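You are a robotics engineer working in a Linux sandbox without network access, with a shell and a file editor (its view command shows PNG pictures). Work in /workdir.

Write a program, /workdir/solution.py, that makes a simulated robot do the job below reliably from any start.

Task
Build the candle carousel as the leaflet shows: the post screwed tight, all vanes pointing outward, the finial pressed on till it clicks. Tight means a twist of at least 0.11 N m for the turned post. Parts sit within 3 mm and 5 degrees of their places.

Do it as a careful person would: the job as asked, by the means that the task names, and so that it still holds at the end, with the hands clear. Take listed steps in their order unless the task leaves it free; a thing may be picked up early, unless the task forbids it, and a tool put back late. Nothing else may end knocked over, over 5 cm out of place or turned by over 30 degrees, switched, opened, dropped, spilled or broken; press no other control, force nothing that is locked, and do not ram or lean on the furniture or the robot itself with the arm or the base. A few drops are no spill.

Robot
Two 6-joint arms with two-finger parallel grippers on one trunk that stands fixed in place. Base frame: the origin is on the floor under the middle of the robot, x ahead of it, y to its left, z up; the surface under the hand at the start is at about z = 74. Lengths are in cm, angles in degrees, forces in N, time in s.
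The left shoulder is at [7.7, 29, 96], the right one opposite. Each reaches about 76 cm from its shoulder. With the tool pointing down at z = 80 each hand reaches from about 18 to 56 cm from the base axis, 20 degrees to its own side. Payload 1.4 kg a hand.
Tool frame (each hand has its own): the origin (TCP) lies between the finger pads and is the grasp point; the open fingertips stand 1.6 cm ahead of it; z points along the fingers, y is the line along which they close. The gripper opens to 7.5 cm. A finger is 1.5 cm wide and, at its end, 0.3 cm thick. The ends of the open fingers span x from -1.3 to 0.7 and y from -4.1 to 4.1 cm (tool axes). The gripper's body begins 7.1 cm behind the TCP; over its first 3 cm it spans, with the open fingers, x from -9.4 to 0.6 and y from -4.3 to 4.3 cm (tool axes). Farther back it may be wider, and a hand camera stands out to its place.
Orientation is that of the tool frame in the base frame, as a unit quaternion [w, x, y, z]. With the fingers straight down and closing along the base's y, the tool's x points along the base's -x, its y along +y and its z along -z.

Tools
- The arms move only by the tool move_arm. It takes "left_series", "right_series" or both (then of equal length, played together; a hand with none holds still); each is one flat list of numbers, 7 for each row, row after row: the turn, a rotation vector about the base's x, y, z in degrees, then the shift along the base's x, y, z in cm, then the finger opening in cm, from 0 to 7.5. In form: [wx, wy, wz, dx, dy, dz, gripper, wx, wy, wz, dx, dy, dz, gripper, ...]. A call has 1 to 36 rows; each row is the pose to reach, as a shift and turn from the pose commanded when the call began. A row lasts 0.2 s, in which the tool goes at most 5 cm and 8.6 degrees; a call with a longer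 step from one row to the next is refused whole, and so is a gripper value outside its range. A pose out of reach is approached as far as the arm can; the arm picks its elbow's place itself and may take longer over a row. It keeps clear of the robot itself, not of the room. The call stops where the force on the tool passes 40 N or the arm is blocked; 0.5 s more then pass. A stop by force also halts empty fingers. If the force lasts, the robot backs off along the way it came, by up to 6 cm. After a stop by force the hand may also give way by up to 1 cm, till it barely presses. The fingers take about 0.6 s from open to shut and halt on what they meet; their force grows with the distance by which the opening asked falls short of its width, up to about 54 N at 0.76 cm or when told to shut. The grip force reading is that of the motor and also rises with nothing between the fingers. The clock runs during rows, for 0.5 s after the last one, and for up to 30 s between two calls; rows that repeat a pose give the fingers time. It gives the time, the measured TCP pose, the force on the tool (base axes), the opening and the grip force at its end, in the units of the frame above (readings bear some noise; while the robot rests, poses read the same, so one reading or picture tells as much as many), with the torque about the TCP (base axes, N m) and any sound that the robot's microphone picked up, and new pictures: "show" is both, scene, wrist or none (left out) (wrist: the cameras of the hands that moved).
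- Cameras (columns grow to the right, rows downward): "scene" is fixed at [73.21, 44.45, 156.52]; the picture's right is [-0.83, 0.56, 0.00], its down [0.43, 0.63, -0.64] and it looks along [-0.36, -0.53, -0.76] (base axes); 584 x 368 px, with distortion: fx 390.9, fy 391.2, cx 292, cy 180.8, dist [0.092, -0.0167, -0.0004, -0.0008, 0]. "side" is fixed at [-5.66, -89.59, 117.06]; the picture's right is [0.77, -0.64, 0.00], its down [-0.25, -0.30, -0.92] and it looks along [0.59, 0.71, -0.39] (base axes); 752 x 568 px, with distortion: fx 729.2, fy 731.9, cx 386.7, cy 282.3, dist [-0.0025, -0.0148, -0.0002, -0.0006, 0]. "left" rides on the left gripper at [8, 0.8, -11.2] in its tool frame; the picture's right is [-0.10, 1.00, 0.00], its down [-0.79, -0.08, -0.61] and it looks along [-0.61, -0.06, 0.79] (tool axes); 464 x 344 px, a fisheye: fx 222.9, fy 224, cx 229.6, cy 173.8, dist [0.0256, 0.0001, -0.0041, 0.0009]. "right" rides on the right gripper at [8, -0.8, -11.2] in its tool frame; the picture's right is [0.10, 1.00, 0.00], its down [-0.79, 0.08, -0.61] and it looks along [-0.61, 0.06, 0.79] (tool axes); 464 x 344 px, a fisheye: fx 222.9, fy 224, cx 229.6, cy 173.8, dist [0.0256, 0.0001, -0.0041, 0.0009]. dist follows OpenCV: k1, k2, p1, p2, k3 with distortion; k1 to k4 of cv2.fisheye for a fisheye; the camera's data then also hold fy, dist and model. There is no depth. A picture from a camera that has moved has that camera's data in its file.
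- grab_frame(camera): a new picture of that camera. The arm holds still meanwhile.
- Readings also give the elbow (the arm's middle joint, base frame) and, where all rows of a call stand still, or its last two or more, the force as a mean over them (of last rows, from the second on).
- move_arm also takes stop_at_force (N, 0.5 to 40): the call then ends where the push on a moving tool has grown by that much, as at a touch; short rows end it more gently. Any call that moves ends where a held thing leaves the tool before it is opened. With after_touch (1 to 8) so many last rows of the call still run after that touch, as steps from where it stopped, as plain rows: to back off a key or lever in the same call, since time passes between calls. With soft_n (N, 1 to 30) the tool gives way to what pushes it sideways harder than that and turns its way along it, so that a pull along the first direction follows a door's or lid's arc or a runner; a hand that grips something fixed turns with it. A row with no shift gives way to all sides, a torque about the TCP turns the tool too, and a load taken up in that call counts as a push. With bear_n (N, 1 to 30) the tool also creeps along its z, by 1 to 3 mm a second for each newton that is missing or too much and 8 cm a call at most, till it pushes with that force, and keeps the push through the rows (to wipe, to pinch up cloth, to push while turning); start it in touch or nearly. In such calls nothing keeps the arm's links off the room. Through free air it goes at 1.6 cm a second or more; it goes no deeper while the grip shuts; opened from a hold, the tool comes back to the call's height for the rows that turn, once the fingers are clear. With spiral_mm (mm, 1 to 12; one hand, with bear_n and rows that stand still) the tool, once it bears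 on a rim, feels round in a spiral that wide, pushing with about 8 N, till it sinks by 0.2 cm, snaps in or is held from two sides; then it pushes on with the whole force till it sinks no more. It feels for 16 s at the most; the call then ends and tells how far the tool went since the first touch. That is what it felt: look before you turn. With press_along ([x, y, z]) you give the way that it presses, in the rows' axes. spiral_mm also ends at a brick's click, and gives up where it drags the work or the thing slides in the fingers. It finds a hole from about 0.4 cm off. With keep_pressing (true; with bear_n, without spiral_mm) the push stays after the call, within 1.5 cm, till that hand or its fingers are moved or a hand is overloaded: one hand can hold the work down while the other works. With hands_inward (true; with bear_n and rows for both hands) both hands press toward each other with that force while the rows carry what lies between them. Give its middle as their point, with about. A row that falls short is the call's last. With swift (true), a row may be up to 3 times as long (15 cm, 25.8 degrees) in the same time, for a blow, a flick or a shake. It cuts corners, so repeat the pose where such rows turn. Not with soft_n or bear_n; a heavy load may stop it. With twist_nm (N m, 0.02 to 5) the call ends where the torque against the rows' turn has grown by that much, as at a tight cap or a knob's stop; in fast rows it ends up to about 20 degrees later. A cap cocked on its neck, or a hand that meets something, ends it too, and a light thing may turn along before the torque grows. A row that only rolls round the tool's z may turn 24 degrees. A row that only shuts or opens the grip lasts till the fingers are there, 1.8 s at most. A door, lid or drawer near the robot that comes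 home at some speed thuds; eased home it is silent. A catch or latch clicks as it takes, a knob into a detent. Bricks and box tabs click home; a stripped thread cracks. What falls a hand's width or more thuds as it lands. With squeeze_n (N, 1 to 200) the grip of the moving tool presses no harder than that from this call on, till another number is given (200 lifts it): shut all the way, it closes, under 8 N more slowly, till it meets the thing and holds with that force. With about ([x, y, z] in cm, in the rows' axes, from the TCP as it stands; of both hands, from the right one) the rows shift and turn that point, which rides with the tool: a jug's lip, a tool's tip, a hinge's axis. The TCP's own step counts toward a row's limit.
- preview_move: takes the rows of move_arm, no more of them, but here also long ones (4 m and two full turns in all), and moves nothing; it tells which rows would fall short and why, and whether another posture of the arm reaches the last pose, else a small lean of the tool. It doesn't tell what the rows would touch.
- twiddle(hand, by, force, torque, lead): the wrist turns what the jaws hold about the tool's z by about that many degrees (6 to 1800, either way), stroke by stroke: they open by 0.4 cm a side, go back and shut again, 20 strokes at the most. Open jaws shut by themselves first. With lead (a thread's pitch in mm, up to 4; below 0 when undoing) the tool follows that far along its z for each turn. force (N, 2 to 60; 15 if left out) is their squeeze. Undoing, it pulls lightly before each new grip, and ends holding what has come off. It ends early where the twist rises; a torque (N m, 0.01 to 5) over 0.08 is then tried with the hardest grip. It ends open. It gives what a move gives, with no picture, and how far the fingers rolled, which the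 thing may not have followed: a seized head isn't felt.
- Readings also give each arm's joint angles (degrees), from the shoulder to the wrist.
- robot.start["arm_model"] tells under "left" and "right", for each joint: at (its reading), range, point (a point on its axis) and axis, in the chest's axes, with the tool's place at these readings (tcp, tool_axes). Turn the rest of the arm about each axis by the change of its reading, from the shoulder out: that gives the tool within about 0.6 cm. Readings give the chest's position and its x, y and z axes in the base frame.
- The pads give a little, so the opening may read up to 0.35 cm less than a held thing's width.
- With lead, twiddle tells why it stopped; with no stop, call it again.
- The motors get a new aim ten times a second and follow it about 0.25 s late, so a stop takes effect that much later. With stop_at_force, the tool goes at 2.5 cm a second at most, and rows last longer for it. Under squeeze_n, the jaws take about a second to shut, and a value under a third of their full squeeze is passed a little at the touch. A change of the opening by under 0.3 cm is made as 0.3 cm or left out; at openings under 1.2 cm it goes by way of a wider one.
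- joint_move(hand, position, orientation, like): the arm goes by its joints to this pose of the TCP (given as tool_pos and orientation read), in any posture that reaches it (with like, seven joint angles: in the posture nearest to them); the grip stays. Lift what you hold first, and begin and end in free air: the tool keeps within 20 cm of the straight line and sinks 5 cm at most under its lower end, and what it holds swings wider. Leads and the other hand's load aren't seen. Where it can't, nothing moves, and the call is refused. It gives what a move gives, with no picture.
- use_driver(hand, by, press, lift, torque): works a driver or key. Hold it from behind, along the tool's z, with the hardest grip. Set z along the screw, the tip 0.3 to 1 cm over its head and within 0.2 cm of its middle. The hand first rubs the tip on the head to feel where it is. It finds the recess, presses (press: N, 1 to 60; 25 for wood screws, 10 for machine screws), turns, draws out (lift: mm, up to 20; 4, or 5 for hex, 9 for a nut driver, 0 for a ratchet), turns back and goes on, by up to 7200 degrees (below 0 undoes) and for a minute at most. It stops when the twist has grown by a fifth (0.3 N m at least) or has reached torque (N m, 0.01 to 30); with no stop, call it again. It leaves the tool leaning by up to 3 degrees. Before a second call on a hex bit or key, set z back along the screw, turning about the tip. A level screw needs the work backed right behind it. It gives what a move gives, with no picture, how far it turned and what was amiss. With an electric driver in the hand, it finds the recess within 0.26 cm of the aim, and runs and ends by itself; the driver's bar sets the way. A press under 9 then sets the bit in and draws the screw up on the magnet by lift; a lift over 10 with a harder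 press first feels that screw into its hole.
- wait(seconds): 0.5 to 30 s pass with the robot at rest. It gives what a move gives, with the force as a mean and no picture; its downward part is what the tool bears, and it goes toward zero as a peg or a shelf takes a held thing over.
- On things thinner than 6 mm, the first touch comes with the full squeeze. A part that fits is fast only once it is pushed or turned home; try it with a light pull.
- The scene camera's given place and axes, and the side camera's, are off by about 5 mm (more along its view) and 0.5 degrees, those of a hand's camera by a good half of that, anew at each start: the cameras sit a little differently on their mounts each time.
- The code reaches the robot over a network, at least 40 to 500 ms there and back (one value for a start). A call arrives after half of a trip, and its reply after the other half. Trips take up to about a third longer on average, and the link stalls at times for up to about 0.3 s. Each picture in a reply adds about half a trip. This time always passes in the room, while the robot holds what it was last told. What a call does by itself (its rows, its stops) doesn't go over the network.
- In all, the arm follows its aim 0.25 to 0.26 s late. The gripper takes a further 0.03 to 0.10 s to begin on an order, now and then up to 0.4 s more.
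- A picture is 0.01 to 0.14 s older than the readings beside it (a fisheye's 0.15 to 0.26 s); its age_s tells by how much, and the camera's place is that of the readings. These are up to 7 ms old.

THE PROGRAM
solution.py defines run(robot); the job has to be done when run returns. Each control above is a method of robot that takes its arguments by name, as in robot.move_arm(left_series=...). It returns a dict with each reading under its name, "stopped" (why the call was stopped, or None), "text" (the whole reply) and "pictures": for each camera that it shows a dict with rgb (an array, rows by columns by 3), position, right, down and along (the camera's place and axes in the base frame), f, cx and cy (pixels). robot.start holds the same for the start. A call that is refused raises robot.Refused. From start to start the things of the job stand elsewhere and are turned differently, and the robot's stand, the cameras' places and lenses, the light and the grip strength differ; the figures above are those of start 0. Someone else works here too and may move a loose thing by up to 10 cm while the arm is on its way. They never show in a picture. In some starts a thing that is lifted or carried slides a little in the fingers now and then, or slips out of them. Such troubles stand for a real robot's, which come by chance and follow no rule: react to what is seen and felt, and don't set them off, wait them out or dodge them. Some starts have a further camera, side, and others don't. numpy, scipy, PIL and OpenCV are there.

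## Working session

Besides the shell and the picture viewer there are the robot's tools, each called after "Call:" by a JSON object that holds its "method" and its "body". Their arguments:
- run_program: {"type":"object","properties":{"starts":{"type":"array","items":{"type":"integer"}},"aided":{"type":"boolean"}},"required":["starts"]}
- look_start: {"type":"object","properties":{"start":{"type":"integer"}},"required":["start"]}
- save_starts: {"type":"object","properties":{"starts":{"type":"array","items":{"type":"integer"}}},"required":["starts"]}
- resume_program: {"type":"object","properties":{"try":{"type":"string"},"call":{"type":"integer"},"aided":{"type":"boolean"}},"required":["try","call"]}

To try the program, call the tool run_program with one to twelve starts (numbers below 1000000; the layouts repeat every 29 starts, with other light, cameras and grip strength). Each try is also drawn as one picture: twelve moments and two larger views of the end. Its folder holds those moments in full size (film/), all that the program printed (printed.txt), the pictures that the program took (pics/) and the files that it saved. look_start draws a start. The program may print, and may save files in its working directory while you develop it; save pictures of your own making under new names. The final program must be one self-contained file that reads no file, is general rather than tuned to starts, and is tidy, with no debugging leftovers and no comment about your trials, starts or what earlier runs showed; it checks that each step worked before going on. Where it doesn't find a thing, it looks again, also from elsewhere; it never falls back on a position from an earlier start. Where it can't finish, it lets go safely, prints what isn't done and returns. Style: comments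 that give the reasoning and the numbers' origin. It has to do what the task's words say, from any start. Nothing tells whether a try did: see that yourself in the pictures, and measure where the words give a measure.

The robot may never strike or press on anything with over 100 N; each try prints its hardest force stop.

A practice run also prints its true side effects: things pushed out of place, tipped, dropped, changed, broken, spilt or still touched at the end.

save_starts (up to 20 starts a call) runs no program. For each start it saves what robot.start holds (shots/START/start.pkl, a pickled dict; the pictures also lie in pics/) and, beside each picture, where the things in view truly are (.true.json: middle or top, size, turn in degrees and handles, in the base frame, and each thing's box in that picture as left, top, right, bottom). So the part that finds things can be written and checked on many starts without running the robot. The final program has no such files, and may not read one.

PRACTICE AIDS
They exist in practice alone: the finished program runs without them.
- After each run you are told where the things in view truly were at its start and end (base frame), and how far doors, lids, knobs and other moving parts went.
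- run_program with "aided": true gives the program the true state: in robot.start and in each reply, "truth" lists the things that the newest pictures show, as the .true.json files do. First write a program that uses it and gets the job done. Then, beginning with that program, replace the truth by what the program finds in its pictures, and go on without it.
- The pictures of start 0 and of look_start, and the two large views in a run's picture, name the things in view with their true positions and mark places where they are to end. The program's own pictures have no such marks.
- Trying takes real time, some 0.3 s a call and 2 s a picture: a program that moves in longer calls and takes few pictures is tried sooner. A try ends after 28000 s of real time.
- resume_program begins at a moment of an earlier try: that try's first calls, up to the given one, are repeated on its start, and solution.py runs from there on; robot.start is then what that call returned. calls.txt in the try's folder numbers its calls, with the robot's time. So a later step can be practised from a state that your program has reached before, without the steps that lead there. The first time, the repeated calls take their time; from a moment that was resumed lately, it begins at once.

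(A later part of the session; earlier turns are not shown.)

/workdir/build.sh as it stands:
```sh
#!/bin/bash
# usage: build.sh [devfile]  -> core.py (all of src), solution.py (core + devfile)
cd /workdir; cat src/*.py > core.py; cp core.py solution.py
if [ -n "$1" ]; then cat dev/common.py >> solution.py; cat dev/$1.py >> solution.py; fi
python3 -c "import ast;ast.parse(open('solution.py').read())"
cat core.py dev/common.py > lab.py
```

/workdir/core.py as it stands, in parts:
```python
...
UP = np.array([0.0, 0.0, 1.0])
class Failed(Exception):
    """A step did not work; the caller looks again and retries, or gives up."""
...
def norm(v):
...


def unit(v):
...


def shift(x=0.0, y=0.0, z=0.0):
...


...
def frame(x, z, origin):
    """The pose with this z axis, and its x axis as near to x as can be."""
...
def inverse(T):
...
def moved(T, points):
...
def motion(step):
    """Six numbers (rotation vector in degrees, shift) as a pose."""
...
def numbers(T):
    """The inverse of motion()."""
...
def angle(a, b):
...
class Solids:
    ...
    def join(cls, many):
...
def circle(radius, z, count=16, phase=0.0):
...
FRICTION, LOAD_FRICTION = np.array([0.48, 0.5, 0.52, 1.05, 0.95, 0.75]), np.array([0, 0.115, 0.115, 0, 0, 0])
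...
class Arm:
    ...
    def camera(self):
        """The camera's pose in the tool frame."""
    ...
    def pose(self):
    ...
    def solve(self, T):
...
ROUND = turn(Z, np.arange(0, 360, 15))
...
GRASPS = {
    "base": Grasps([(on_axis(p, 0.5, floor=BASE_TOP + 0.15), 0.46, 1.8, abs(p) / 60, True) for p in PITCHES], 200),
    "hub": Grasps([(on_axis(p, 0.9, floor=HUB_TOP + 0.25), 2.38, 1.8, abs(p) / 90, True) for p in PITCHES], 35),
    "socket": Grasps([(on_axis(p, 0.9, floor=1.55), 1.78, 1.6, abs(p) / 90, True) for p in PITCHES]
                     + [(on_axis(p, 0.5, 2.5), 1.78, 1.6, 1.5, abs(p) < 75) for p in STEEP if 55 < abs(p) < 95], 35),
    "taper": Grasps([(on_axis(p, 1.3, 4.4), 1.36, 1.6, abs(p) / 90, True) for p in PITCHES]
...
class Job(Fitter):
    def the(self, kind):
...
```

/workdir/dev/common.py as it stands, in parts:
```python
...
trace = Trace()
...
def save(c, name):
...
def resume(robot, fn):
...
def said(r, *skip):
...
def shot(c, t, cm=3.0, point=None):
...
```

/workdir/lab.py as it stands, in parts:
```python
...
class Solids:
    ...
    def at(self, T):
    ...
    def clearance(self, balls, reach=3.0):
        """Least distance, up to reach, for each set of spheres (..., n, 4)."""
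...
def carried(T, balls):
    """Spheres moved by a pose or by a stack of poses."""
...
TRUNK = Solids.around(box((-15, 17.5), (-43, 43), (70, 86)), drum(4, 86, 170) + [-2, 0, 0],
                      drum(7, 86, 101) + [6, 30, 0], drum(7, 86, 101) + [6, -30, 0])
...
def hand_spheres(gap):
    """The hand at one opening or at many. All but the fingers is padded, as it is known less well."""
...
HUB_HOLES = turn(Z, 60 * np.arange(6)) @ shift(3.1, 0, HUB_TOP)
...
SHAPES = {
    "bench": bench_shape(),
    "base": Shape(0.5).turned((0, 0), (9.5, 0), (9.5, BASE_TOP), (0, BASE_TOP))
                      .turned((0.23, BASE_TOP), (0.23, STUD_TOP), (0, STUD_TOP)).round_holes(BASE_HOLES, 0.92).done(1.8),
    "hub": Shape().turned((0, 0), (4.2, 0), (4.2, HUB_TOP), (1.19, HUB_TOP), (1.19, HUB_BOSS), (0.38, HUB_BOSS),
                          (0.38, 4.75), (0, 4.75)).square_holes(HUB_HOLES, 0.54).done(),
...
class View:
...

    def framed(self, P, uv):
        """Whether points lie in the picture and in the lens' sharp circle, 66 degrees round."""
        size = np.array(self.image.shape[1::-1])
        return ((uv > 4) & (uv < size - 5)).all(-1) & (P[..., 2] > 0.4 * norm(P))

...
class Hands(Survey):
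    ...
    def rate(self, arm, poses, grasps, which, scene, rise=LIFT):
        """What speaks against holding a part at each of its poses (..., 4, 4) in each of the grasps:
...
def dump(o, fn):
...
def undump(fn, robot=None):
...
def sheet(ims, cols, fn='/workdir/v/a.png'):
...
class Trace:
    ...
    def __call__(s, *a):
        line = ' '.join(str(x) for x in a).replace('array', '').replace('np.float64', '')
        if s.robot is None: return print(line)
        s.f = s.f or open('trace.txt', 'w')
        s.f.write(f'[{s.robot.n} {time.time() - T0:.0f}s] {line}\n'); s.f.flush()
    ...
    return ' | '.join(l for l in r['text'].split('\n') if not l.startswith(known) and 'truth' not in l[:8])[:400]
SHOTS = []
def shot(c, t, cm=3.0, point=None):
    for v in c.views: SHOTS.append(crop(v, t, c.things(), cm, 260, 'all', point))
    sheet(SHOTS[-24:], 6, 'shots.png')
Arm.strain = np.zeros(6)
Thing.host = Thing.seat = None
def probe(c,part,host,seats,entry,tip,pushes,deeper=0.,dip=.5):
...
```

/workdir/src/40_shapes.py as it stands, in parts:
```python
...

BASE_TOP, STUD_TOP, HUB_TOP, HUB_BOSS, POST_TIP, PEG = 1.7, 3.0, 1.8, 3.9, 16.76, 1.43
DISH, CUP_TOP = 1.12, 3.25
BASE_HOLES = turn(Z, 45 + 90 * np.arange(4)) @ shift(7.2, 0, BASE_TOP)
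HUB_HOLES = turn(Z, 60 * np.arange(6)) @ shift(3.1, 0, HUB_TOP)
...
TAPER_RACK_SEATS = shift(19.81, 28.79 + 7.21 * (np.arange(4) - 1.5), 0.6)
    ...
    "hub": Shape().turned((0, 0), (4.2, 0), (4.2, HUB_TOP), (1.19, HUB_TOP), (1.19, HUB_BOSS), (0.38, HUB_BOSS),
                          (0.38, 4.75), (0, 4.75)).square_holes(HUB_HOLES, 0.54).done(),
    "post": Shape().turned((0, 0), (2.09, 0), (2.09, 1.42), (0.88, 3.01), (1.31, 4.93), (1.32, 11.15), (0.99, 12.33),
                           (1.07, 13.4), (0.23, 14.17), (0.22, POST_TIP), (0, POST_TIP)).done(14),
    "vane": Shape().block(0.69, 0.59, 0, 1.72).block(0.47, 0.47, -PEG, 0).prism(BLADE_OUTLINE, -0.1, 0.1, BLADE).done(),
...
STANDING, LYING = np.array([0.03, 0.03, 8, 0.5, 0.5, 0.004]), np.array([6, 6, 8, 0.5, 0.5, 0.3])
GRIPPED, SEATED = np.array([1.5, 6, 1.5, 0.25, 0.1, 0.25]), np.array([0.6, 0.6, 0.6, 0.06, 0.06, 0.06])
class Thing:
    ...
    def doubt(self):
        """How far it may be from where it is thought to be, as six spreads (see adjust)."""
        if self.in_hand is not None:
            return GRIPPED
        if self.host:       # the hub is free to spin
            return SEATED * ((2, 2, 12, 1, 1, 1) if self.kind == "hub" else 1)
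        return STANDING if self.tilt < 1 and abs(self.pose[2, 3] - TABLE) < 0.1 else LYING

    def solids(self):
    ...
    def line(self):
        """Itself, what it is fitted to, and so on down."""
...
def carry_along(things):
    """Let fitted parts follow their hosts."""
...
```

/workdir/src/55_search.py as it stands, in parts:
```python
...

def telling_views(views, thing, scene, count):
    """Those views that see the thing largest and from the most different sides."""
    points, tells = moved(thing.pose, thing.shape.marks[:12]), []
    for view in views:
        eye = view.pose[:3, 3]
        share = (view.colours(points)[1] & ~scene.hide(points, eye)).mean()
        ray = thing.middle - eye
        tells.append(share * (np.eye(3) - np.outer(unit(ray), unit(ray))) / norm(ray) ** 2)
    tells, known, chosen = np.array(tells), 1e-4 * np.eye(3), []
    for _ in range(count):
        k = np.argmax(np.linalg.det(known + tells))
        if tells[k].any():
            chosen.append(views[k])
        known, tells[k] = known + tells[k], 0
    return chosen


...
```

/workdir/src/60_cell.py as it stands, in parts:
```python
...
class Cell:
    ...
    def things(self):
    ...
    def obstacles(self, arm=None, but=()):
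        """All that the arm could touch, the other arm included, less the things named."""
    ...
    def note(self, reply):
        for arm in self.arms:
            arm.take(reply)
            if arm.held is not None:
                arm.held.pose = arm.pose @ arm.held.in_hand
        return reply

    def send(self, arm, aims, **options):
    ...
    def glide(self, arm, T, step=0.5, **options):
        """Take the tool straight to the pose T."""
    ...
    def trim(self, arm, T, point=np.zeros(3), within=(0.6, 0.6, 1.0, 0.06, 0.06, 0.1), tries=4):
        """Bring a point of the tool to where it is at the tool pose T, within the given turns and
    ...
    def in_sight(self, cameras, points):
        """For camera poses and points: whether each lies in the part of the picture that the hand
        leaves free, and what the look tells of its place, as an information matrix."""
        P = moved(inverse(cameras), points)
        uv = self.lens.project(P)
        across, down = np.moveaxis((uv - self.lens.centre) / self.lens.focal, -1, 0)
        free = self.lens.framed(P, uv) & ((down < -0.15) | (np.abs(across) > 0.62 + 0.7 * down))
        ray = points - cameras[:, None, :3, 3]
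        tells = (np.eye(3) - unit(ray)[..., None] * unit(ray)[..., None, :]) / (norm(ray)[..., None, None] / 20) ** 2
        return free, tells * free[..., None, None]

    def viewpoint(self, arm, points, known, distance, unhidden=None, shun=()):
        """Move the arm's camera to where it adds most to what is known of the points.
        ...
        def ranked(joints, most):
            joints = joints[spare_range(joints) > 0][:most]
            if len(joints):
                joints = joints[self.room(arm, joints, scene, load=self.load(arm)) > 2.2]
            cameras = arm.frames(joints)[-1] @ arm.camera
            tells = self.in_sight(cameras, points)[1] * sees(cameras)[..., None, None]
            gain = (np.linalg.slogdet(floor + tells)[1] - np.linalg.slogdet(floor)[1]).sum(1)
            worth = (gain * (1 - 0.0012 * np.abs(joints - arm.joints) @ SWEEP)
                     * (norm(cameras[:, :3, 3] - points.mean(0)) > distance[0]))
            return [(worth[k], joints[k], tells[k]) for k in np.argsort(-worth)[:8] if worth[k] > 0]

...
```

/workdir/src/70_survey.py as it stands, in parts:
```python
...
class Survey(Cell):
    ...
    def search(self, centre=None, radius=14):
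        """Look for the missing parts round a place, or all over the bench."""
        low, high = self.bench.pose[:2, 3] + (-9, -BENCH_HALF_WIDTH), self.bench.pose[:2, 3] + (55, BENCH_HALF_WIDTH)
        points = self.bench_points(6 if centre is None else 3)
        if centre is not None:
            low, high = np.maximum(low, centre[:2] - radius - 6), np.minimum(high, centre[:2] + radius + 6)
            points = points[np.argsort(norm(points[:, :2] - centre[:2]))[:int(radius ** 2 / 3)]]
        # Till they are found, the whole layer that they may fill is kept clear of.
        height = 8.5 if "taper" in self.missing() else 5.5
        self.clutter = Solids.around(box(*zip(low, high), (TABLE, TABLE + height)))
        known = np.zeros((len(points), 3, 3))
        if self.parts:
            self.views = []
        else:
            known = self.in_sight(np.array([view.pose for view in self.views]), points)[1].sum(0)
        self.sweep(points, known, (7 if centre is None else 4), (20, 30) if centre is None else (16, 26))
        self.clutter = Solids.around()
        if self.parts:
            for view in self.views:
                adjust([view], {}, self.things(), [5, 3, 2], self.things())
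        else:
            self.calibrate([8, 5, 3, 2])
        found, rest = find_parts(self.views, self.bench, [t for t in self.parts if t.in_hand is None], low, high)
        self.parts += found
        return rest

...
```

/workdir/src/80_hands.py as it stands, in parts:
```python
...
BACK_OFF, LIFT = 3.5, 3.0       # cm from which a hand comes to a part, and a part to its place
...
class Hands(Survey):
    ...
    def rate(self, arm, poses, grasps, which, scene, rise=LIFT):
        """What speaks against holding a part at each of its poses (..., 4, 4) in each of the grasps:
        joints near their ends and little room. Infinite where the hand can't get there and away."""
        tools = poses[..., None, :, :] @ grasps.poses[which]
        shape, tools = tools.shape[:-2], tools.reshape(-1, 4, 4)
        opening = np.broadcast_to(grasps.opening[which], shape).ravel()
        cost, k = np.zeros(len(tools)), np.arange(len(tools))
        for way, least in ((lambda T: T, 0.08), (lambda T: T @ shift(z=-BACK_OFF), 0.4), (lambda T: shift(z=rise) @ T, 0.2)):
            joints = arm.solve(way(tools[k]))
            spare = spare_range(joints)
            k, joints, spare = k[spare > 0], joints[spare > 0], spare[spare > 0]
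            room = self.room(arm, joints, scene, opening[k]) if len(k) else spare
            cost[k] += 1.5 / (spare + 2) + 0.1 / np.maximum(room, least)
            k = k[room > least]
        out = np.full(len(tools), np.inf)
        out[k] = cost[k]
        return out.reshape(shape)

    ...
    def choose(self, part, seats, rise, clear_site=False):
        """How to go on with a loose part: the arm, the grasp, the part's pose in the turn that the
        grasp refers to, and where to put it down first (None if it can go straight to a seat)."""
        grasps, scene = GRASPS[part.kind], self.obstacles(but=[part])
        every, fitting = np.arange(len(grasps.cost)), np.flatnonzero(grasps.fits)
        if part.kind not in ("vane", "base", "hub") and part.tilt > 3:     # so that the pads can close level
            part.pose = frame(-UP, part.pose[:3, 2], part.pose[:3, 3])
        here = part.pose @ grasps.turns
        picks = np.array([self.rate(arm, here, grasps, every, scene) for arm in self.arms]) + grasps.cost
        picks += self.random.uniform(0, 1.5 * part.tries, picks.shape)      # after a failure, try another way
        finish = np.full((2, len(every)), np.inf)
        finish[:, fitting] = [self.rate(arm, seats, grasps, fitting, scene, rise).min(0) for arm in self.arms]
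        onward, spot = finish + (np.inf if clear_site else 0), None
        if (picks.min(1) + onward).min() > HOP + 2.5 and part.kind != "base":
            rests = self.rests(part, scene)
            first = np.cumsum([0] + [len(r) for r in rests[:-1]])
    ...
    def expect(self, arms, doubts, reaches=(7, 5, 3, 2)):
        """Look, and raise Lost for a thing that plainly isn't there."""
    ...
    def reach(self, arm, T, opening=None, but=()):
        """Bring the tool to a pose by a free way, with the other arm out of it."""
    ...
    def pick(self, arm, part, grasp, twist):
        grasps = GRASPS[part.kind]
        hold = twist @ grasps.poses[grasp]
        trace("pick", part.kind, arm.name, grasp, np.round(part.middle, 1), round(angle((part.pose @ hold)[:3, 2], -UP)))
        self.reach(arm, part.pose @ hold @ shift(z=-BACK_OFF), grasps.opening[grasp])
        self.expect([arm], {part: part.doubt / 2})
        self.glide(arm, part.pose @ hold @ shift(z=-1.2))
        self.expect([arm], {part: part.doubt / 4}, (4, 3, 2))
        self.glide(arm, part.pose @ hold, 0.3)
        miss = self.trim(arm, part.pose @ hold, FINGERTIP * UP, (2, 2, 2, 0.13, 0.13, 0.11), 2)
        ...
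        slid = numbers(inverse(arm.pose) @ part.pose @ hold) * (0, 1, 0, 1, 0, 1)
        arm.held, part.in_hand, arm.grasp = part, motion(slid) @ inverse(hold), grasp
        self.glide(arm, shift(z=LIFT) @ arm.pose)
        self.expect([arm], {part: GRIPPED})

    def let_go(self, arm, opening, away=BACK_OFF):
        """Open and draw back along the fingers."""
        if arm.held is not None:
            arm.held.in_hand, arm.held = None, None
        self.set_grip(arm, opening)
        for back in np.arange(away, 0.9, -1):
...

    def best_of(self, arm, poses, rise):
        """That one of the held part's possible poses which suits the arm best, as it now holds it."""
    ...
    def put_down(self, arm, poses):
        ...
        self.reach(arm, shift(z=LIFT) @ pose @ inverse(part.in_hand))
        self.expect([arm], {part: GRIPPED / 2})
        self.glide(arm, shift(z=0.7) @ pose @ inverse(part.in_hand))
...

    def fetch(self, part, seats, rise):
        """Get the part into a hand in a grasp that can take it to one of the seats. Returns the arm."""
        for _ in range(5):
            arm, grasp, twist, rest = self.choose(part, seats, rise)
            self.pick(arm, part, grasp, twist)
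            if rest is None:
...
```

```bash
cd /workdir && cat > src/85_fit.py <<'E'


# ---------------------------------------------------------------------------------------------
# Fitting: one hand brings a part over its seat while both cameras watch the gap.
# ---------------------------------------------------------------------------------------------

# How far over its seat each part first meets its hole or pin.
ENTRY = {"post": STUD_TOP - BASE_TOP, "socket": DISH, "taper": CUP_TOP - CUP_FLOOR, "hub": POST_TIP - POST_SHOULDER,
         "vane": PEG, "finial": HUB_PIN - HUB_BOSS}
HOVER = 1.3     # cm over that at which it arrives, more than the arm can be off


def tip_of(part):
    """The point of a part that meets its seat first."""
    return -PEG * UP * (part.kind == "vane")


class Fitter(Hands):
    def watch(self, arm, point, tools):
        """Put the other hand's camera where it best sees round a point, clear of this arm at these
        tool poses. A hand's own camera can't tell how far along its view the held part sits."""
        other, ring = self.other(arm), point + np.vstack([circle(0.9, 0.1, 8), circle(0.9, 0.5, 8, 0.5)])
        swept = [arm.solids(joints, 4.5) for joints in arm.solve(tools) if np.isfinite(joints).all()]
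        scene = Solids.join([t.solids() for t in self.things()] + [arm.solids()])
        known = tells_of(ring - (arm.pose @ arm.camera)[:3, 3])
        other.fix = np.eye(4)
        if not self.viewpoint(other, ring, known, (12, 30), scene, swept):
            raise Failed(f"the {other.name} camera found no place to watch from")
        trace("watch", (other.pose @ other.camera)[:3, 3] - point)

    def measure(self, part, host, seat):
        """Look with both cameras; returns where the part's tip is from its place in the seat."""
        self.expect(self.arms, {t: t.doubt / (4 if t.kind == "base" else 1) for t in [part] + host.line()}, (6, 4, 3, 2))
        off = moved(inverse(host.pose @ seat) @ part.pose, tip_of(part)[None])[0] - tip_of(part)
        trace("off", off, numbers(inverse(host.pose @ seat) @ part.pose)[:3])
        shot(self, part, 3 if part.kind != "hub" else 5, moved(part.pose, tip_of(part)[None])[0])
        return off

    def enter(self, arm, host, seat):
        """Start the held part in its seat. The hand lands about as far off as the holes are wider
        than the pegs, so it dips gently, looks whether the part went in, and else tries again."""
        part, entry = arm.held, ENTRY[arm.held.kind]

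        def tool(height):
            return host.pose @ seat @ shift(z=height) @ inverse(part.in_hand)

        self.reach(arm, tool(entry + HOVER))
        self.watch(arm, moved(host.pose @ seat, tip_of(part)[None] + entry * UP)[0],
                   np.array([tool(0), tool(0) @ shift(z=-BACK_OFF)]))
        for _ in range(7):
            for attempt in range(3):
                off = self.measure(part, host, seat) - (entry + 0.3) * UP
                if norm(off[:2]) < 0.05 + 0.03 * attempt and abs(off[2]) < 0.2:
                    break
                if norm(off) > 0.5:
                    self.glide(arm, tool(entry + 0.3), 0.3)
                trace("trim", self.trim(arm, tool(entry + 0.3), moved(part.in_hand, tip_of(part)[None])[0],
                                        (1, 1, 1.5, 0.04, 0.04, 0.15), 3))
            self.glide(arm, tool(entry - 0.5), 0.15, learn=False)
            off = self.measure(part, host, seat)
            if off[2] < entry - 0.2 and norm(off[:2]) < 0.3:
                return
            self.glide(arm, tool(entry + 0.4), 0.2)
        raise Failed(f"the {part.kind} did not find its hole")

    def sink(self, arm, host, seat, height, push):
        """Lower the entered part to a height over its seat and push on it. Returns the robot's reply."""
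        part = arm.held
        self.glide(arm, host.pose @ seat @ shift(z=height) @ inverse(part.in_hand), 0.15, learn=False)
        now = (inverse(host.pose @ seat) @ part.pose)[2, 3]
        reply = self.glide(arm, host.pose @ seat @ shift(z=min(now, height)) @ inverse(part.in_hand), learn=False, push=push)
        trace("sink", push, numbers(inverse(host.pose @ seat) @ part.pose), reply[arm.name + "_ft_force"], said(reply))
        return reply

    def leave(self, arm, host, seat):
        """Let go of the part in its seat, and see that it stays there."""
        part = arm.held
        self.glide(arm, arm.pose, learn=False)      # or the hand would plunge as it opens
        self.let_go(arm, GRASPS[part.kind].opening[arm.grasp])
        part.host, part.seat, part.anchor = host, seat, None
        if part.kind == "hub":
            part.seat = frame((inverse(host.pose) @ part.pose)[:3, 0], UP, seat[:3, 3])
        self.confirm(part, part.seat)

    def confirm(self, part, seat):
        """Hold a fitted part to the task's 3 mm and 5 degrees, less what the cameras may be off."""
        doubts = {t: t.doubt / (4 if t.kind == "base" else 1) for t in part.host.line()}
        self.expect(self.arms, {part: LYING / 2, **doubts}, (6, 4, 3, 2))
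        off = inverse(seat) @ part.seat
        trace("left", numbers(off)); shot(self, part, 3 if part.kind not in ("hub", "vane") else 5)
        if norm(off[:3, 3]) > 0.3 or angle(off[:3, 2], UP) > 5:
            part.host = part.seat = None
            raise Failed(f"the {part.kind} doesn't sit in its place")
        part.anchor = None if part.kind == "hub" else seat

    def insert(self, part, places):
        """Fit a part to the handiest of the places, each a host and a seat in it."""
        poses, rise = np.array([host.pose @ seat for host, seat in places]), ENTRY[part.kind] + HOVER
        arm = self.fetch(part, poses, rise)
        host, seat = places[self.best_of(arm, poses, rise)]
        self.enter(arm, host, seat)
        return arm, host, seat
E
python3 - <<'E'
def sub(fn,a,b,n=1):
    s=open(fn).read(); assert a in s,(fn,a); open(fn,'w').write(s.replace(a,b,n))
f='/workdir/src/60_cell.py'
sub(f,'''        ray = points - cameras[:, None, :3, 3]
        tells = (np.eye(3) - unit(ray)[..., None] * unit(ray)[..., None, :]) / (norm(ray)[..., None, None] / 20) ** 2
        return free, tells * free[..., None, None]
''','''        return tells_of(points - cameras[:, None, :3, 3]) * free[..., None, None]
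''')
sub(f,'''        """For camera poses and points: whether each lies in the part of the picture that the hand
        leaves free, and what the look tells of its place, as an information matrix."""''','''        """What each camera pose tells of each point, if that lies where the hand leaves the picture free."""''')
sub(f,'self.in_sight(cameras, points)[1]','self.in_sight(cameras, points)')
sub('/workdir/src/70_survey.py','points)[1].sum(0)','points).sum(0)')
f='/workdir/src/55_search.py'
sub(f,'''def telling_views(''','''def tells_of(ray):
    """What a look along a ray tells of a point's place, as an information matrix; 1 from 20 cm."""
    return (np.eye(3) - unit(ray)[..., None] * unit(ray)[..., None, :]) / (norm(ray)[..., None, None] / 20) ** 2


def telling_views(''')
sub(f,'''        ray = thing.middle - eye
        tells.append(share * (np.eye(3) - np.outer(unit(ray), unit(ray))) / norm(ray) ** 2)
    tells, known, chosen = np.array(tells), 1e-4 * np.eye(3), []''','''        tells.append(share * tells_of(thing.middle - eye))
    tells, known, chosen = np.array(tells), 0.04 * np.eye(3), []''')
f='/workdir/src/40_shapes.py'
sub(f,'''BASE_TOP, STUD_TOP, HUB_TOP, HUB_BOSS, POST_TIP, PEG = 1.7, 3.0, 1.8, 3.9, 16.76, 1.43
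DISH, CUP_TOP = 1.12, 3.25
''','''BASE_TOP, STUD_TOP, POST_SHOULDER, POST_TIP = 1.7, 3.0, 14.17, 16.76
HUB_TOP, HUB_BOSS, HUB_PIN, PEG = 1.8, 3.9, 4.75, 1.43
DISH, CUP_FLOOR, CUP_TOP = 1.12, 1.4, 3.25
''')
sub(f,'(0.38, 4.75), (0, 4.75)','(0.38, HUB_PIN), (0, HUB_PIN)')
sub(f,'(0.23, 14.17)','(0.23, POST_SHOULDER)')
sub(f,'''        if self.host:       # the hub is free to spin
            return SEATED * ((2, 2, 12, 1, 1, 1) if self.kind == "hub" else 1)
''','''        if self.host or self.anchor is not None:       # the hub is free to spin
            return SEATED * ((2, 2, 12, 1, 1, 1) if self.kind == "hub" else (2, 2, 2, 1.5, 1.5, 1))
''')
f='/workdir/src/80_hands.py'
sub(f,'''        out = np.full(len(tools), np.inf)
        out[k] = cost[k]
''','''        # A hand that leans over to the other's side is in the way of that one's camera.
        out, across = np.full(len(tools), np.inf), -arm.side * (tools[:, 1, :3] @ [-4.4, 0, -12])
        out[k] = (cost + 0.04 * np.maximum(across + 3, 0))[k]
''')
sub(f,'''        arm.held, part.in_hand, arm.grasp = part, motion(slid) @ inverse(hold), grasp
''','''        arm.held, arm.grasp = part, grasp
        part.in_hand = part.anchor = motion(slid) @ inverse(hold)
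''')
sub(f,'''            arm.held.in_hand, arm.held = None, None
''','''            arm.held.in_hand = arm.held.anchor = None
            arm.held = None
''')
sub(f,"self.expect([arm], {part: GRIPPED / 2})","self.expect([arm], {part: GRIPPED})")
sub(f,'''        for _ in range(5):
            arm, grasp, twist, rest = self.choose(part, seats, rise)
''','''        for arm in self.arms:
            if arm.held is part:
                return arm
        for _ in range(5):
            arm, grasp, twist, rest = self.choose(part, seats, rise)
''')
sub(f,'''        if part.kind not in ("vane", "base", "hub") and part.tilt > 3:     # so that the pads can close level
            part.pose = frame(-UP, part.pose[:3, 2], part.pose[:3, 3])
''','''        if part.kind not in ("vane", "base", "hub") and part.tilt > 3:     # so that the pads can close level
            part.pose, part.anchor = frame(-UP, part.pose[:3, 2], part.pose[:3, 3]), None
''')
E
cat >> dev/common.py <<'E'
def upgrade(c):
    for a in c.arms:
        if a.lead[1,1]>1.0: a.lead=np.array([-FRICTION,FRICTION])
    for t in c.parts:
        if t.kind=='taper' and t.host is None and t.in_hand is None:
            S=c.bench.pose@TAPER_RACK_SEATS; t.pose=t.anchor=S[np.argmin(norm(S[:,:3,3]-t.pose[:3,3]))]
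        if t.host and t.anchor is None and t.kind!='hub':
            if t.kind=='socket': t.seat=frame(t.seat[:3,0],UP,(BASE_HOLES@shift(z=-DISH))[np.argmin(norm(BASE_HOLES[:,:3,3]-t.seat[:3,3])),:3,3])
            t.anchor=t.seat
    carry_along(c.parts)
E
cat > dev/a7.py <<'E'
def run(robot):
    c=resume(robot,'022_start0/sock4'); robot=c.robot; upgrade(c)
    try:
        post=c.the('post'); base=c.the('base')
        for k,part in enumerate([t for t in c.parts if t.kind=='taper']):
            places=[(h,s) for h in c.parts if h.kind=='socket' and not any(t.host is h for t in c.parts) for s in shift(z=CUP_FLOOR)@ROUND]
            arm,host,seat=c.insert(part,places); c.sink(arm,host,seat,0,3); c.leave(arm,host,seat); save(c,'tap%d'%k)
        arm,host,seat=c.insert(c.the('hub'),[(post,s) for s in shift(z=POST_SHOULDER)@ROUND]); save(c,'hubin')
        c.sink(arm,host,seat,0,3); c.measure(arm.held,host,seat); c.sink(arm,host,seat,-.3,6); c.measure(arm.held,host,seat); c.leave(arm,host,seat); save(c,'hub')
    except Failed as e: trace('FAILED',e); print('FAILED',e); save(c,'failed')
E
./build.sh a7; OMP_NUM_THREADS=1 python3 t26.py
```

```text
watch [  2.25 -18.55   9.96]
Traceback (most recent call last):
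  File "/workdir/t26.py", line 15, in <module>
    print(len(e),cam[:3,3]-point,c.lens.project(P),o.joints,time.time()-t0)
          ~~~^^^
TypeError: object of type 'NoneType' has no len()
```

Call:
{"method": "resume_program", "body": {"try": "022_start0", "call": 446, "aided": true}}

```text
start 0: the program ran to its end; ended at 1202 s after 178 calls; force stops 0; side effects: none; picture: runs/023_start0/film.png
truly, at the start (base frame, cm): round carousel base middle [52.4, -12.8, 75.5], turned -4.0 degrees; brass candle socket middle [62.7, 5.5, 75.6], turned 167.0 degrees; small red taper middle [45.4, 28.8, 78.0], turned -90.0 degrees; brass candle socket middle [30.1, -2.5, 75.6], turned 57.0 degrees; small red taper middle [45.4, 21.6, 78.0], turned -90.0 degrees; brass candle socket middle [40.7, 13.4, 75.6], turned -101.0 degrees; small red taper middle [45.4, 14.4, 78.0], turned -90.0 degrees; brass candle socket middle [30.1, -10.2, 75.6], turned 79.0 degrees; small red taper middle [45.4, 7.2, 78.0], turned -90.0 degrees; vane hub middle [53.3, -29.1, 76.4], turned -92.0 degrees; wooden vane middle [34.6, -17.0, 75.3], turned 81.0 degrees; wooden vane middle [33.6, -53.1, 75.8], turned -33.0 degrees; wooden vane middle [45.7, -45.8, 75.3], turned 100.0 degrees; wooden vane middle [29.6, -32.0, 75.3], turned -76.0 degrees; wooden vane middle [58.4, -42.2, 75.3], turned -62.0 degrees; wooden vane middle [54.3, -58.1, 75.3], turned 164.0 degrees
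truly, at the end (base frame, cm): round carousel base middle [35.6, -7.4, 75.5], turned 163.0 degrees; brass candle socket middle [29.2, -10.7, 76.3], turned 164.0 degrees; small red taper middle [29.2, -10.7, 79.6], turned -53.0 degrees; brass candle socket middle [42.0, -4.0, 76.3], turned 103.0 degrees; small red taper middle [42.0, -4.0, 79.6], turned -122.0 degrees; brass candle socket middle [32.3, -1.0, 76.3], turned 140.0 degrees; small red taper middle [39.0, -13.8, 79.6], turned -62.0 degrees; brass candle socket middle [39.0, -13.8, 76.3], turned 6.0 degrees; small red taper middle [32.2, -1.0, 79.6], turned -78.0 degrees; vane hub middle [35.7, -7.4, 92.4], turned -77.0 degrees; wooden vane middle [42.1, -66.3, 75.3], turned -39.0 degrees; wooden vane middle [33.6, -53.1, 75.8], turned -33.0 degrees; wooden vane middle [45.7, -45.8, 75.3], turned 100.0 degrees; wooden vane middle [29.6, -32.0, 75.3], turned -76.0 degrees; wooden vane middle [58.4, -42.2, 75.3], turned -62.0 degrees; wooden vane middle [54.3, -58.1, 75.3], turned 164.0 degrees
```

```bash
cd /workdir; grep -v "look" runs/023_start0/trace.txt | cut -c1-200; grep look runs/023_start0/trace.txt | tail -12 | cut -c1-250
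```

```text
[446 63s] pick taper left 6 [45.8  7.  78. ] 34
[455 74s] closed 1.3 1.27 [-0.3  -0.05  0.07 -0.2   0.15  0.1 ]
[460 88s] watch [  2.28 -19.51   8.19]
[462 89s] off [-0.23  0.55  2.8 ] [ 4.48  0.77 -0.23]
[465 93s] trim 0.915160444065144
[467 95s] off [-0.12  0.04  2.23] [-2.57 -0.53 -0.75]
[470 98s] trim 2.280763492930185
[472 99s] off [0.01 0.01 2.28] [-2.34 -0.85 -1.31]
[475 104s] off [0.03 0.16 1.28] [0.2  0.04 0.47]
[477 112s] sink 3 [ 0.15  0.13 -0.16 -0.08  0.06  0.01] [-5.1, 6.8, 6.1] 
[482 118s] left [ 0.35  0.03 -0.88 -0.03  0.04  0.04]
[482 118s] SAVED tap0 482
[482 119s] pick taper right 6 [45.8 14.3 78. ] 34
[490 130s] closed 0.8 1.27 [ 0.27 -0.31  0.21 -0.25 -0.05  0.19]
[494 145s] watch [ 4.61 16.54  7.85]
[496 146s] off [-0.16  0.06  2.79] [0.57 0.18 0.24]
[500 150s] trim 1.2079534424345677
[502 152s] off [0.   0.05 1.85] [-4.28  0.26  0.76]
[505 155s] trim 1.4064183029750175
[507 157s] off [-0.    0.07  1.88] [-1.44  0.65 -1.76]
[510 161s] trim 1.7087309786625693
[513 165s] off [-0.05  0.07  1.35] [ 1.68 -0.07  0.41]
[515 173s] sink 3 [-0.1   0.29 -0.14 -0.06 -0.01 -0.14] [-4.6, 0.8, 4.2] 
[520 180s] left [-0.16  0.01 -0.08 -0.04  0.03 -0.07]
[520 180s] SAVED tap1 520
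[520 181s] pick taper left 1 [45.8 21.5 78. ] 12
[527 189s] closed 0.2 1.3 [-0.14  0.29 -0.27  0.03  0.02  0.03]
[532 204s] watch [  3.34 -18.2    3.1 ]
[534 205s] off [ 0.01 -0.26  3.24] [-2.02 -0.67 -0.24]
[538 210s] trim 1.6838261200325277
[540 211s] off [-0.03  0.04  2.28] [ 1.32 -0.41 -0.27]
[543 216s] off [-0.05 -0.03  1.61] [-0.28 -0.03 -0.23]
[545 226s] sink 3 [-0.35  0.07  0.27 -0.1   0.16 -0.1 ] [7.5, -4.4, 10.8] 
[550 235s] left [-0.3  -0.61 -0.32 -0.07  0.03  0.11]
[550 235s] SAVED tap2 550
[550 235s] pick taper right 12 [45.8 28.7 78. ] 56
[559 246s] closed 0.6 1.27 [-1.5  -0.04  0.34 -0.05  0.12 -0.02]
[564 268s] watch [ 5.52 18.   10.16]
[566 270s] off [-0.28 -0.5   3.15] [-5.5   4.31 -0.32]
[569 275s] trim 0.875973626097751
[571 276s] off [-0.    0.05  1.79] [-1.37 -0.94  0.06]
[574 280s] trim 1.2093529760768815
[576 281s] off [-0.14 -0.13  2.45] [-2.35  1.89 -1.81]
[577 283s] trim 0.7903857055126466
[580 288s] off [-0.23 -0.11  1.34] [-0.17  1.93 -0.14]
[582 298s] sink 3 [ 1.34  0.14 -0.81 -0.08 -0.12  0.45] [1.1, -3.1, 12.4] 
[587 306s] left [-1.83  1.1  -0.47 -0.21 -0.11  0.12]
[587 306s] SAVED tap3 587
[587 306s] pick hub right 6 [ 53.6 -29.3  76.4] 34
[595 317s] closed 0.6 2.29 [-0.05 -0.88 -0.65 -0.04 -0.14 -0.04]
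[600 338s] watch [-10.92   6.84   0.43]
[602 340s] off [-0.34 -0.09  3.79] [0.05 0.82 0.09]
[606 346s] trim 0.7025330619226535
[608 347s] off [0.02 0.02 2.71] [-1.08 -0.78  1.14]
[611 353s] off [-0.03  0.08  1.85] [ 0.23  0.29 -0.23]
[611 353s] SAVED hubin 611
[613 364s] sink 3 [-0.17 -0.06  0.02  0.02 -0.02  0.01] [-3.7, -3.0, 1.9] 
[615 367s] off [-0.   -0.01  0.07] [-0.25 -0.14  0.01]
[617 373s] sink 6 [ 0.25 -0.04 -0.3  -0.   -0.   -0.06] [0.0, 0.3, 16.6] 
[619 375s] off [ 0.03 -0.    0.08] [-0.4   0.   -0.11]
[624 384s] left [-0.52 -0.25 -0.49  0.05 -0.03  0.06]
[624 384s] SAVED hub 624
[576 281s] look [('taper', (0.57), ([ 0.02, -0.17,  0.26])), ('socket', (0.61), ([-0.02, -0.  ,  0.01])), ('base', (0.86), ([-0.01, -0.  ,  0.  ]))]
[580 288s] look [('taper', (0.58), ([ 0.06, -0.07,  0.13])), ('socket', (0.63), ([ 0.02, -0.07,  0.13])), ('base', (0.87), ([-0.  , -0.04,  0.  ]))]
[587 306s] look [('taper', (0.58), ([-0.06, -0.27, -0.12])), ('socket', (0.64), ([-0.11, -0.  , -0.15])), ('base', (0.9), ([-0.05,  0.01,  0.  ]))]
[589 310s] look [('hub', (0.87), ([ 0.  , -0.01, -0.  ]))]
[591 312s] look [('hub', (0.82), ([0.01, 0.02, 0.  ]))]
[597 320s] look [('hub', (0.83), ([-0.15,  0.03, -0.07]))]
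[602 340s] look [('hub', (0.83), ([ 0.11, -0.12, -0.08])), ('post', (0.71), ([0.07, 0.15, 0.05])), ('base', (0.8), ([ 0.04,  0.15, -0.  ]))]
[608 347s] look [('hub', (0.78), ([ 0.03,  0.03, -0.04])), ('post', (0.69), ([-0.02,  0.  ,  0.08])), ('base', (0.79), ([0.01, 0.  , 0.  ]))]
[611 353s] look [('hub', (0.78), ([-0.02,  0.  ,  0.  ])), ('post', (0.71), ([ 0.03,  0.  , -0.05])), ('base', (0.8), ([ 0.01, -0.01, -0.  ]))]
[615 367s] look [('hub', (0.76), ([-0.04,  0.03,  0.05])), ('post', (0.73), ([ 0.  ,  0.01, -0.02])), ('base', (0.8), ([ 0.01,  0.01, -0.  ]))]
[619 375s] look [('hub', (0.75), ([0.07, 0.01, 0.13])), ('post', (0.75), ([ 0.03, -0.01, -0.01])), ('base', (0.81), ([ 0.02, -0.01, -0.  ]))]
[624 384s] look [('hub', (0.81), ([-0.06, -0.05, -0.06])), ('post', (0.75), ([-0.02, -0.01,  0.02])), ('base', (0.81), ([-0., -0., -0.]))]
```

View /workdir/runs/023_start0/shots.png

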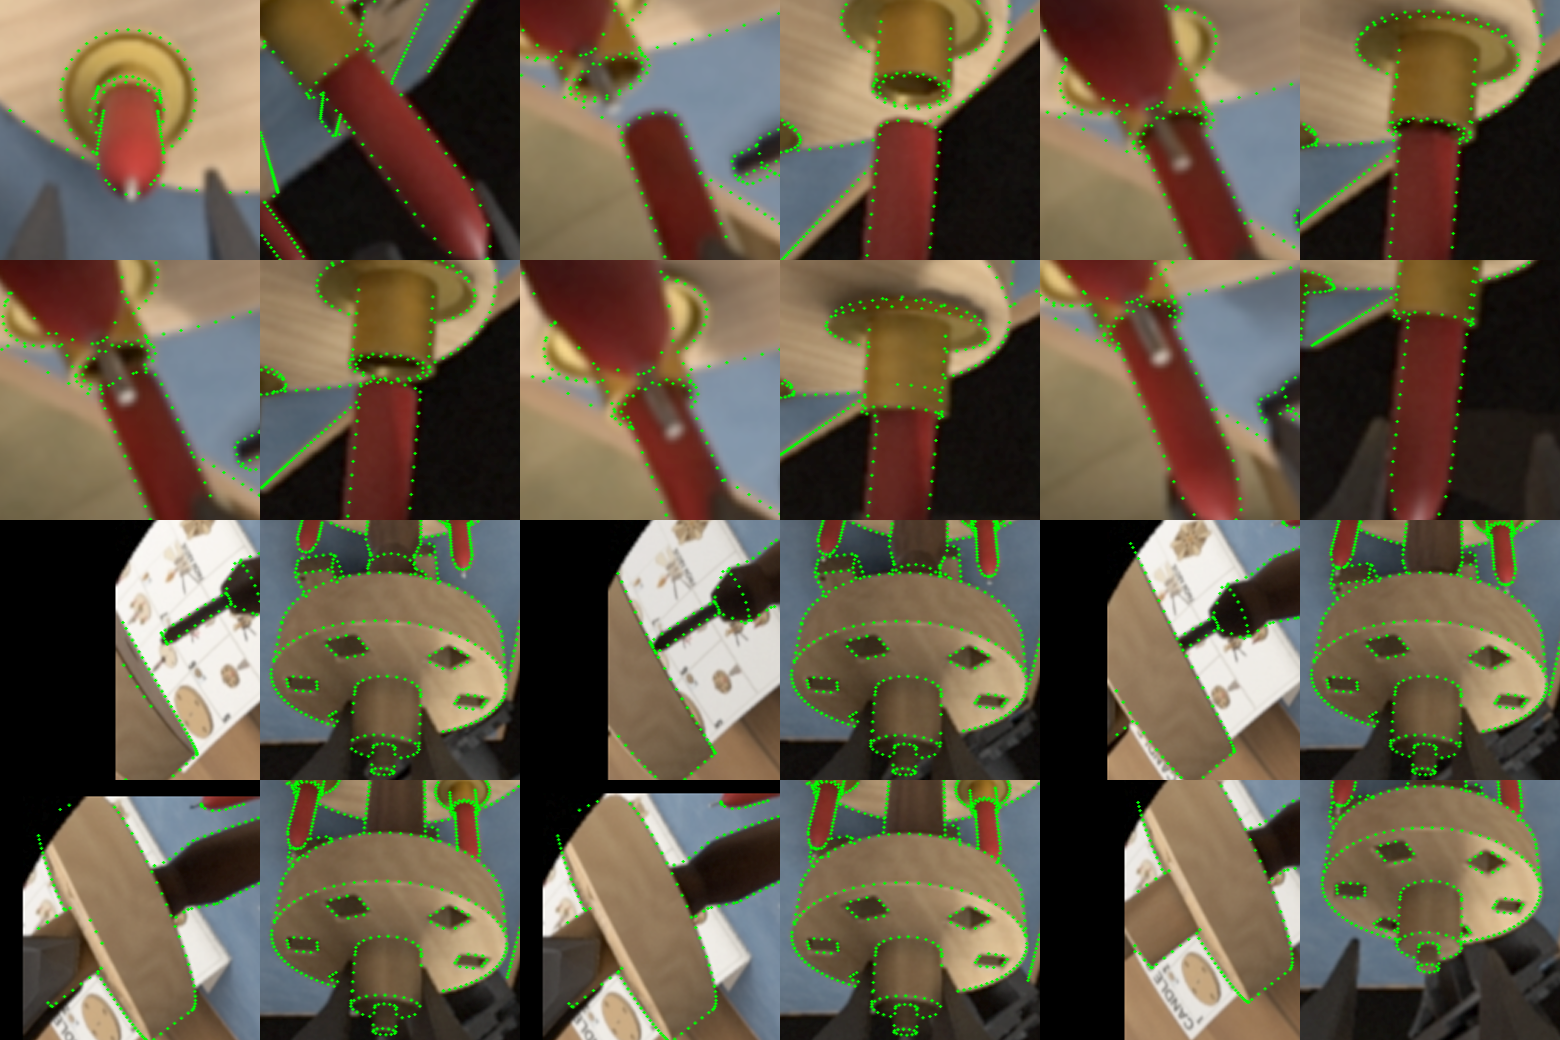

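```bash
cd /workdir && python3 - <<'E'
def sub(fn,a,b,n=1):
    s=open(fn).read(); assert a in s,(fn,a); open(fn,'w').write(s.replace(a,b,n))
sub('src/50_vision.py','''    def framed(self, P, uv):''','''    def framed(self, P, uv, margin=4):''')
sub('src/50_vision.py','''((uv > 4) & (uv < size - 5)).all(-1) & (P[..., 2] > 0.4 * norm(P))''','''((uv > margin) & (uv < size - 1 - margin)).all(-1) & (P[..., 2] > (0.39 + margin / 300) * norm(P))''')
sub('src/60_cell.py','self.lens.framed(P, uv) &','self.lens.framed(P, uv, 30) &')
sub('src/85_fit.py','''        known = tells_of(ring - (arm.pose @ arm.camera)[:3, 3])
''','''        # The part can slide and swing between the pads, which shows best in a look along their closing line.
        known = 0.2 * tells_of(ring - (arm.pose @ arm.camera)[:3, 3]) + 4 * np.outer(arm.pose[:3, 1], arm.pose[:3, 1])
''')
sub('dev/common.py','''    sheet(SHOTS[-24:], 6, 'shots.png')''','''    sheet(SHOTS[-24:], 6, 'shots.png')
    if DUMP:
        r = c.robot; log = getattr(c, 'log', None); c.log = None; os.makedirs('m', exist_ok=True); dump(c, 'm/%d.pkl' % r.n); c.log = log''')
sub('dev/common.py','SHOTS = []','SHOTS = []; DUMP = True')
E
./build.sh; cat > t27.py <<'E'
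from lab import *
c=undump('runs/023_start0/hub.pkl'); hub=c.the('hub')
g=GRASPS['vane']; fit=np.flatnonzero(g.fits)
print([(i,round(angle(g.poses[i][:3,2],-UP)),round(g.cost[i],2),round(g.width[i],2)) for i in fit])
scene=c.obstacles()
seats=hub.pose@ROUND@HUB_HOLES[0]
yaw=np.degrees(np.arctan2(seats[:,1,0],seats[:,0,0])); o=np.argsort(yaw); print(np.round(yaw[o]))
for arm in c.arms:
    r=c.rate(arm,seats,g,fit,Solids.join([TRUNK]+[t.solids() for t in c.parts]),PEG+1.3)
    for k,i in enumerate(fit): print(arm.name[0],i,round(angle(g.poses[i][:3,2],-UP)),''.join('.' if not np.isfinite(x) else str(min(9,int(x*4))) for x in r[o,k]))
for v in [t for t in c.parts if t.kind=='vane']:
    t0=time.time()
    for S in (hub.pose@HUB_HOLES,seats):
        try:
            arm,gr,tw,rest=c.choose(v,S,PEG+1.3); print(np.round(v.middle),round(v.tilt),arm.name,gr,rest is None,round(time.time()-t0,1))
        except Failed as e: print(e)
E
OMP_NUM_THREADS=1 python3 t27.py | sed 's/np.int64//g; s/np.float64//g'
```

```text
[((0), 45, (0.09), (1.18)), ((1), 30, (0.06), (1.18)), ((2), 15, (0.03), (1.18)), ((3), 0, (0.0), (1.18)), ((4), 15, (0.03), (1.18)), ((5), 30, (0.06), (1.18)), ((6), 10, (0.72), (1.38)), ((7), 20, (0.59), (1.38)), ((8), 30, (0.44), (1.38)), ((9), 40, (0.53), (1.38)), ((10), 50, (0.75), (1.38)), ((11), 60, (0.84), (1.38)), ((12), 70, (0.94), (1.38)), ((13), 80, (1.16), (1.38)), ((52), 45, (0.09), (1.18)), ((53), 30, (0.06), (1.18)), ((54), 15, (0.03), (1.18)), ((55), 0, (0.0), (1.18)), ((56), 15, (0.03), (1.18)), ((57), 30, (0.06), (1.18)), ((58), 45, (0.09), (1.18)), ((59), 10, (0.69), (1.38)), ((60), 20, (0.59), (1.38)), ((61), 30, (0.44), (1.38)), ((62), 40, (0.59), (1.38)), ((63), 50, (0.81), (1.38)), ((64), 60, (0.88), (1.38)), ((65), 70, (0.94), (1.38)), ((66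), 80, (1.06), (1.38))]
[-168. -153. -138. -123. -108.  -93.  -78.  -63.  -48.  -33.  -18.   -3.   12.   27.   42.   57.   72.   87.  102.  117.  132.  147.  162.  177.]
l 0 45 ...3222222333...........
l 1 30 ....322222234...........
l 2 15 ........................
l 3 0 ........................
l 4 15 5.......................
l 5 30 3...............4.......
l 6 10 ........................
l 7 20 .....................4..
l 8 30 ......4..............3..
l 9 40 ......4..............3..
l 10 50 ......4..............2..
l 11 60 ......3..............2..
l 12 70 ........................
l 13 80 ........................
l 52 45 ........................
l 53 30 ........................
l 54 15 ........................
l 55 0 ........................
l 56 15 .................4333335
l 57 30 4...............22222222
l 58 45 3...............22222222
l 59 10 ........................
l 60 20 33335.................43
l 61 30 222223...............422
l 62 40 2222224..............322
l 63 50 2222223..............322
l 64 60 2222223..............322
l 65 70 2322234...............32
l 66 80 4......................2
r 0 45 ........643333322223....
r 1 30 ........433222222223....
r 2 15 .......53322222223335...
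r 3 0 ......334..........543..
r 4 15 ......23............536.
r 5 30 .....623.............44.
r 6 10 .744........35..........
r 7 20 ..54........34..........
r 8 30 ..54........24..........
r 9 40 ..646.......25..........
r 10 50 ...45......82...........
r 11 60 ...44.......2...........
r 12 70 ........................
r 13 80 ........................
r 52 45 ........................
r 53 30 ........................
r 54 15 ........................
r 55 0 4555555446.........33344
r 56 15 22222234............4322
r 57 30 22222224.............322
r 58 45 2322222..............432
r 59 10 .533333333445...........
r 60 20 ..433222223336..........
r 61 30 ..533222222236..........
r 62 40 ...3222222222...........
r 63 50 ...3333322222...........
r 64 60 ...4335.53222...........
r 65 70 ....47....333...........
r 66 80 ........................
[ 30. -32.  75.] 83 right 64 True 0.1
[ 30. -32.  75.] 83 right 64 True 0.4
[ 42. -66.  75.] 81 right 64 True 0.1
[ 42. -66.  75.] 81 right 11 True 0.3
[ 55. -58.  75.] 82 right 92 False 1.0
[ 55. -58.  75.] 82 right 92 False 2.2
[ 46. -46.  75.] 82 right 11 False 1.1
[ 46. -46.  75.] 82 right 11 True 1.4
[ 59. -42.  75.] 79 right 38 False 1.1
[ 59. -42.  75.] 79 right 38 False 2.4
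[ 34. -53.  76.] 31 right 4 True 0.1
[ 34. -53.  76.] 31 right 4 True 0.4
```

```bash
cd /workdir && cat > t28.py <<'E'
from lab import *
g=GRASPS['vane']; fit=np.flatnonzero(g.fits)
H=inverse(HUB_HOLES[0])
sc=Solids.join([SHAPES['hub'].solids.at(H)]+[SHAPES['vane'].solids.at(H@T) for T in HUB_HOLES[1:]])
for i in fit:
    print(i,round(angle(g.poses[i][:3,2],-UP)),[round(float(sc.clearance(carried(g.poses[i]@shift(z=-b),hand_spheres(o)))),2) for b,o in ((0,g.width[i]),(0,g.opening[i]),(1,g.opening[i]),(2,g.opening[i]),(3.5,g.opening[i]))], numbers(g.poses[i])[3:])
E
OMP_NUM_THREADS=1 python3 t28.py
```

```text
0 45 [-0.06, -0.06, 0.21, 0.37, 0.65] [-0.88  0.    1.83]
1 30 [0.34, 0.32, 0.22, 0.35, 0.98] [-0.65  0.    2.  ]
2 15 [0.45, 0.45, 0.41, 0.66, 1.51] [-0.38  0.    2.11]
3 0 [0.6, 0.6, 0.66, 0.88, 2.0] [-0.1   0.    2.15]
4 15 [0.43, 0.43, 0.84, 1.07, 2.27] [0.18 0.   2.11]
5 30 [0.31, 0.31, 1.01, 1.45, 2.3] [0.45 0.   2.  ]
6 10 [0.41, 0.26, 0.42, 0.95, 1.7] [ 0.   -0.44  2.73]
7 20 [0.11, 0.11, 0.42, 0.84, 1.56] [ 0.   -0.46  2.68]
8 30 [0.04, -0.14, 0.27, 0.82, 1.6] [ 0.   -0.64  2.54]
9 40 [-0.23, -0.21, 0.03, 0.64, 1.78] [ 0.   -0.85  2.47]
10 50 [-0.57, -0.57, -0.24, 0.3, 1.12] [ 0.  -1.1  2.4]
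11 60 [-1.38, -1.38, -0.73, -0.08, 0.47] [ 0.   -1.3   2.27]
12 70 [-1.47, -1.47, -0.85, -0.35, -0.09] [ 0.   -1.58  2.04]
13 80 [-1.95, -1.95, -1.68, -0.77, -0.03] [ 0.   -1.87  1.77]
52 45 [-1.77, -1.77, -2.03, -1.43, -0.5] [-0.88  0.    1.83]
53 30 [-0.57, 0.02, 0.09, 0.27, 0.8] [-0.65  0.    2.  ]
54 15 [-0.02, 0.05, 0.28, 0.65, 1.35] [-0.38  0.    2.11]
55 0 [0.12, 0.19, 0.53, 0.88, 1.8] [-0.1   0.    2.15]
56 15 [0.36, 0.21, 0.8, 1.02, 2.12] [0.18 0.   2.11]
57 30 [0.34, 0.34, 0.98, 1.41, 2.32] [0.45 0.   2.  ]
58 45 [0.27, 0.27, 0.98, 1.69, 2.75] [0.68 0.   1.83]
59 10 [0.66, 0.34, 0.41, 0.95, 1.69] [ 0.   -0.54  2.72]
60 20 [0.61, 0.32, 0.41, 0.81, 1.57] [ 0.   -0.46  2.68]
61 30 [0.52, 0.3, 0.39, 0.79, 1.58] [ 0.   -0.73  2.49]
62 40 [0.51, 0.33, 0.39, 0.67, 1.8] [ 0.   -0.85  2.47]
63 50 [0.36, 0.27, 0.14, 0.35, 1.32] [ 0.   -1.26  2.28]
64 60 [0.21, 0.21, 0.14, 0.13, 0.88] [ 0.   -1.35  2.19]
65 70 [-0.1, -0.1, -0.04, -0.15, 0.36] [ 0.   -1.53  2.03]
66 80 [-0.6, -0.6, -0.48, -0.4, 0.11] [ 0.   -1.77  1.75]
```

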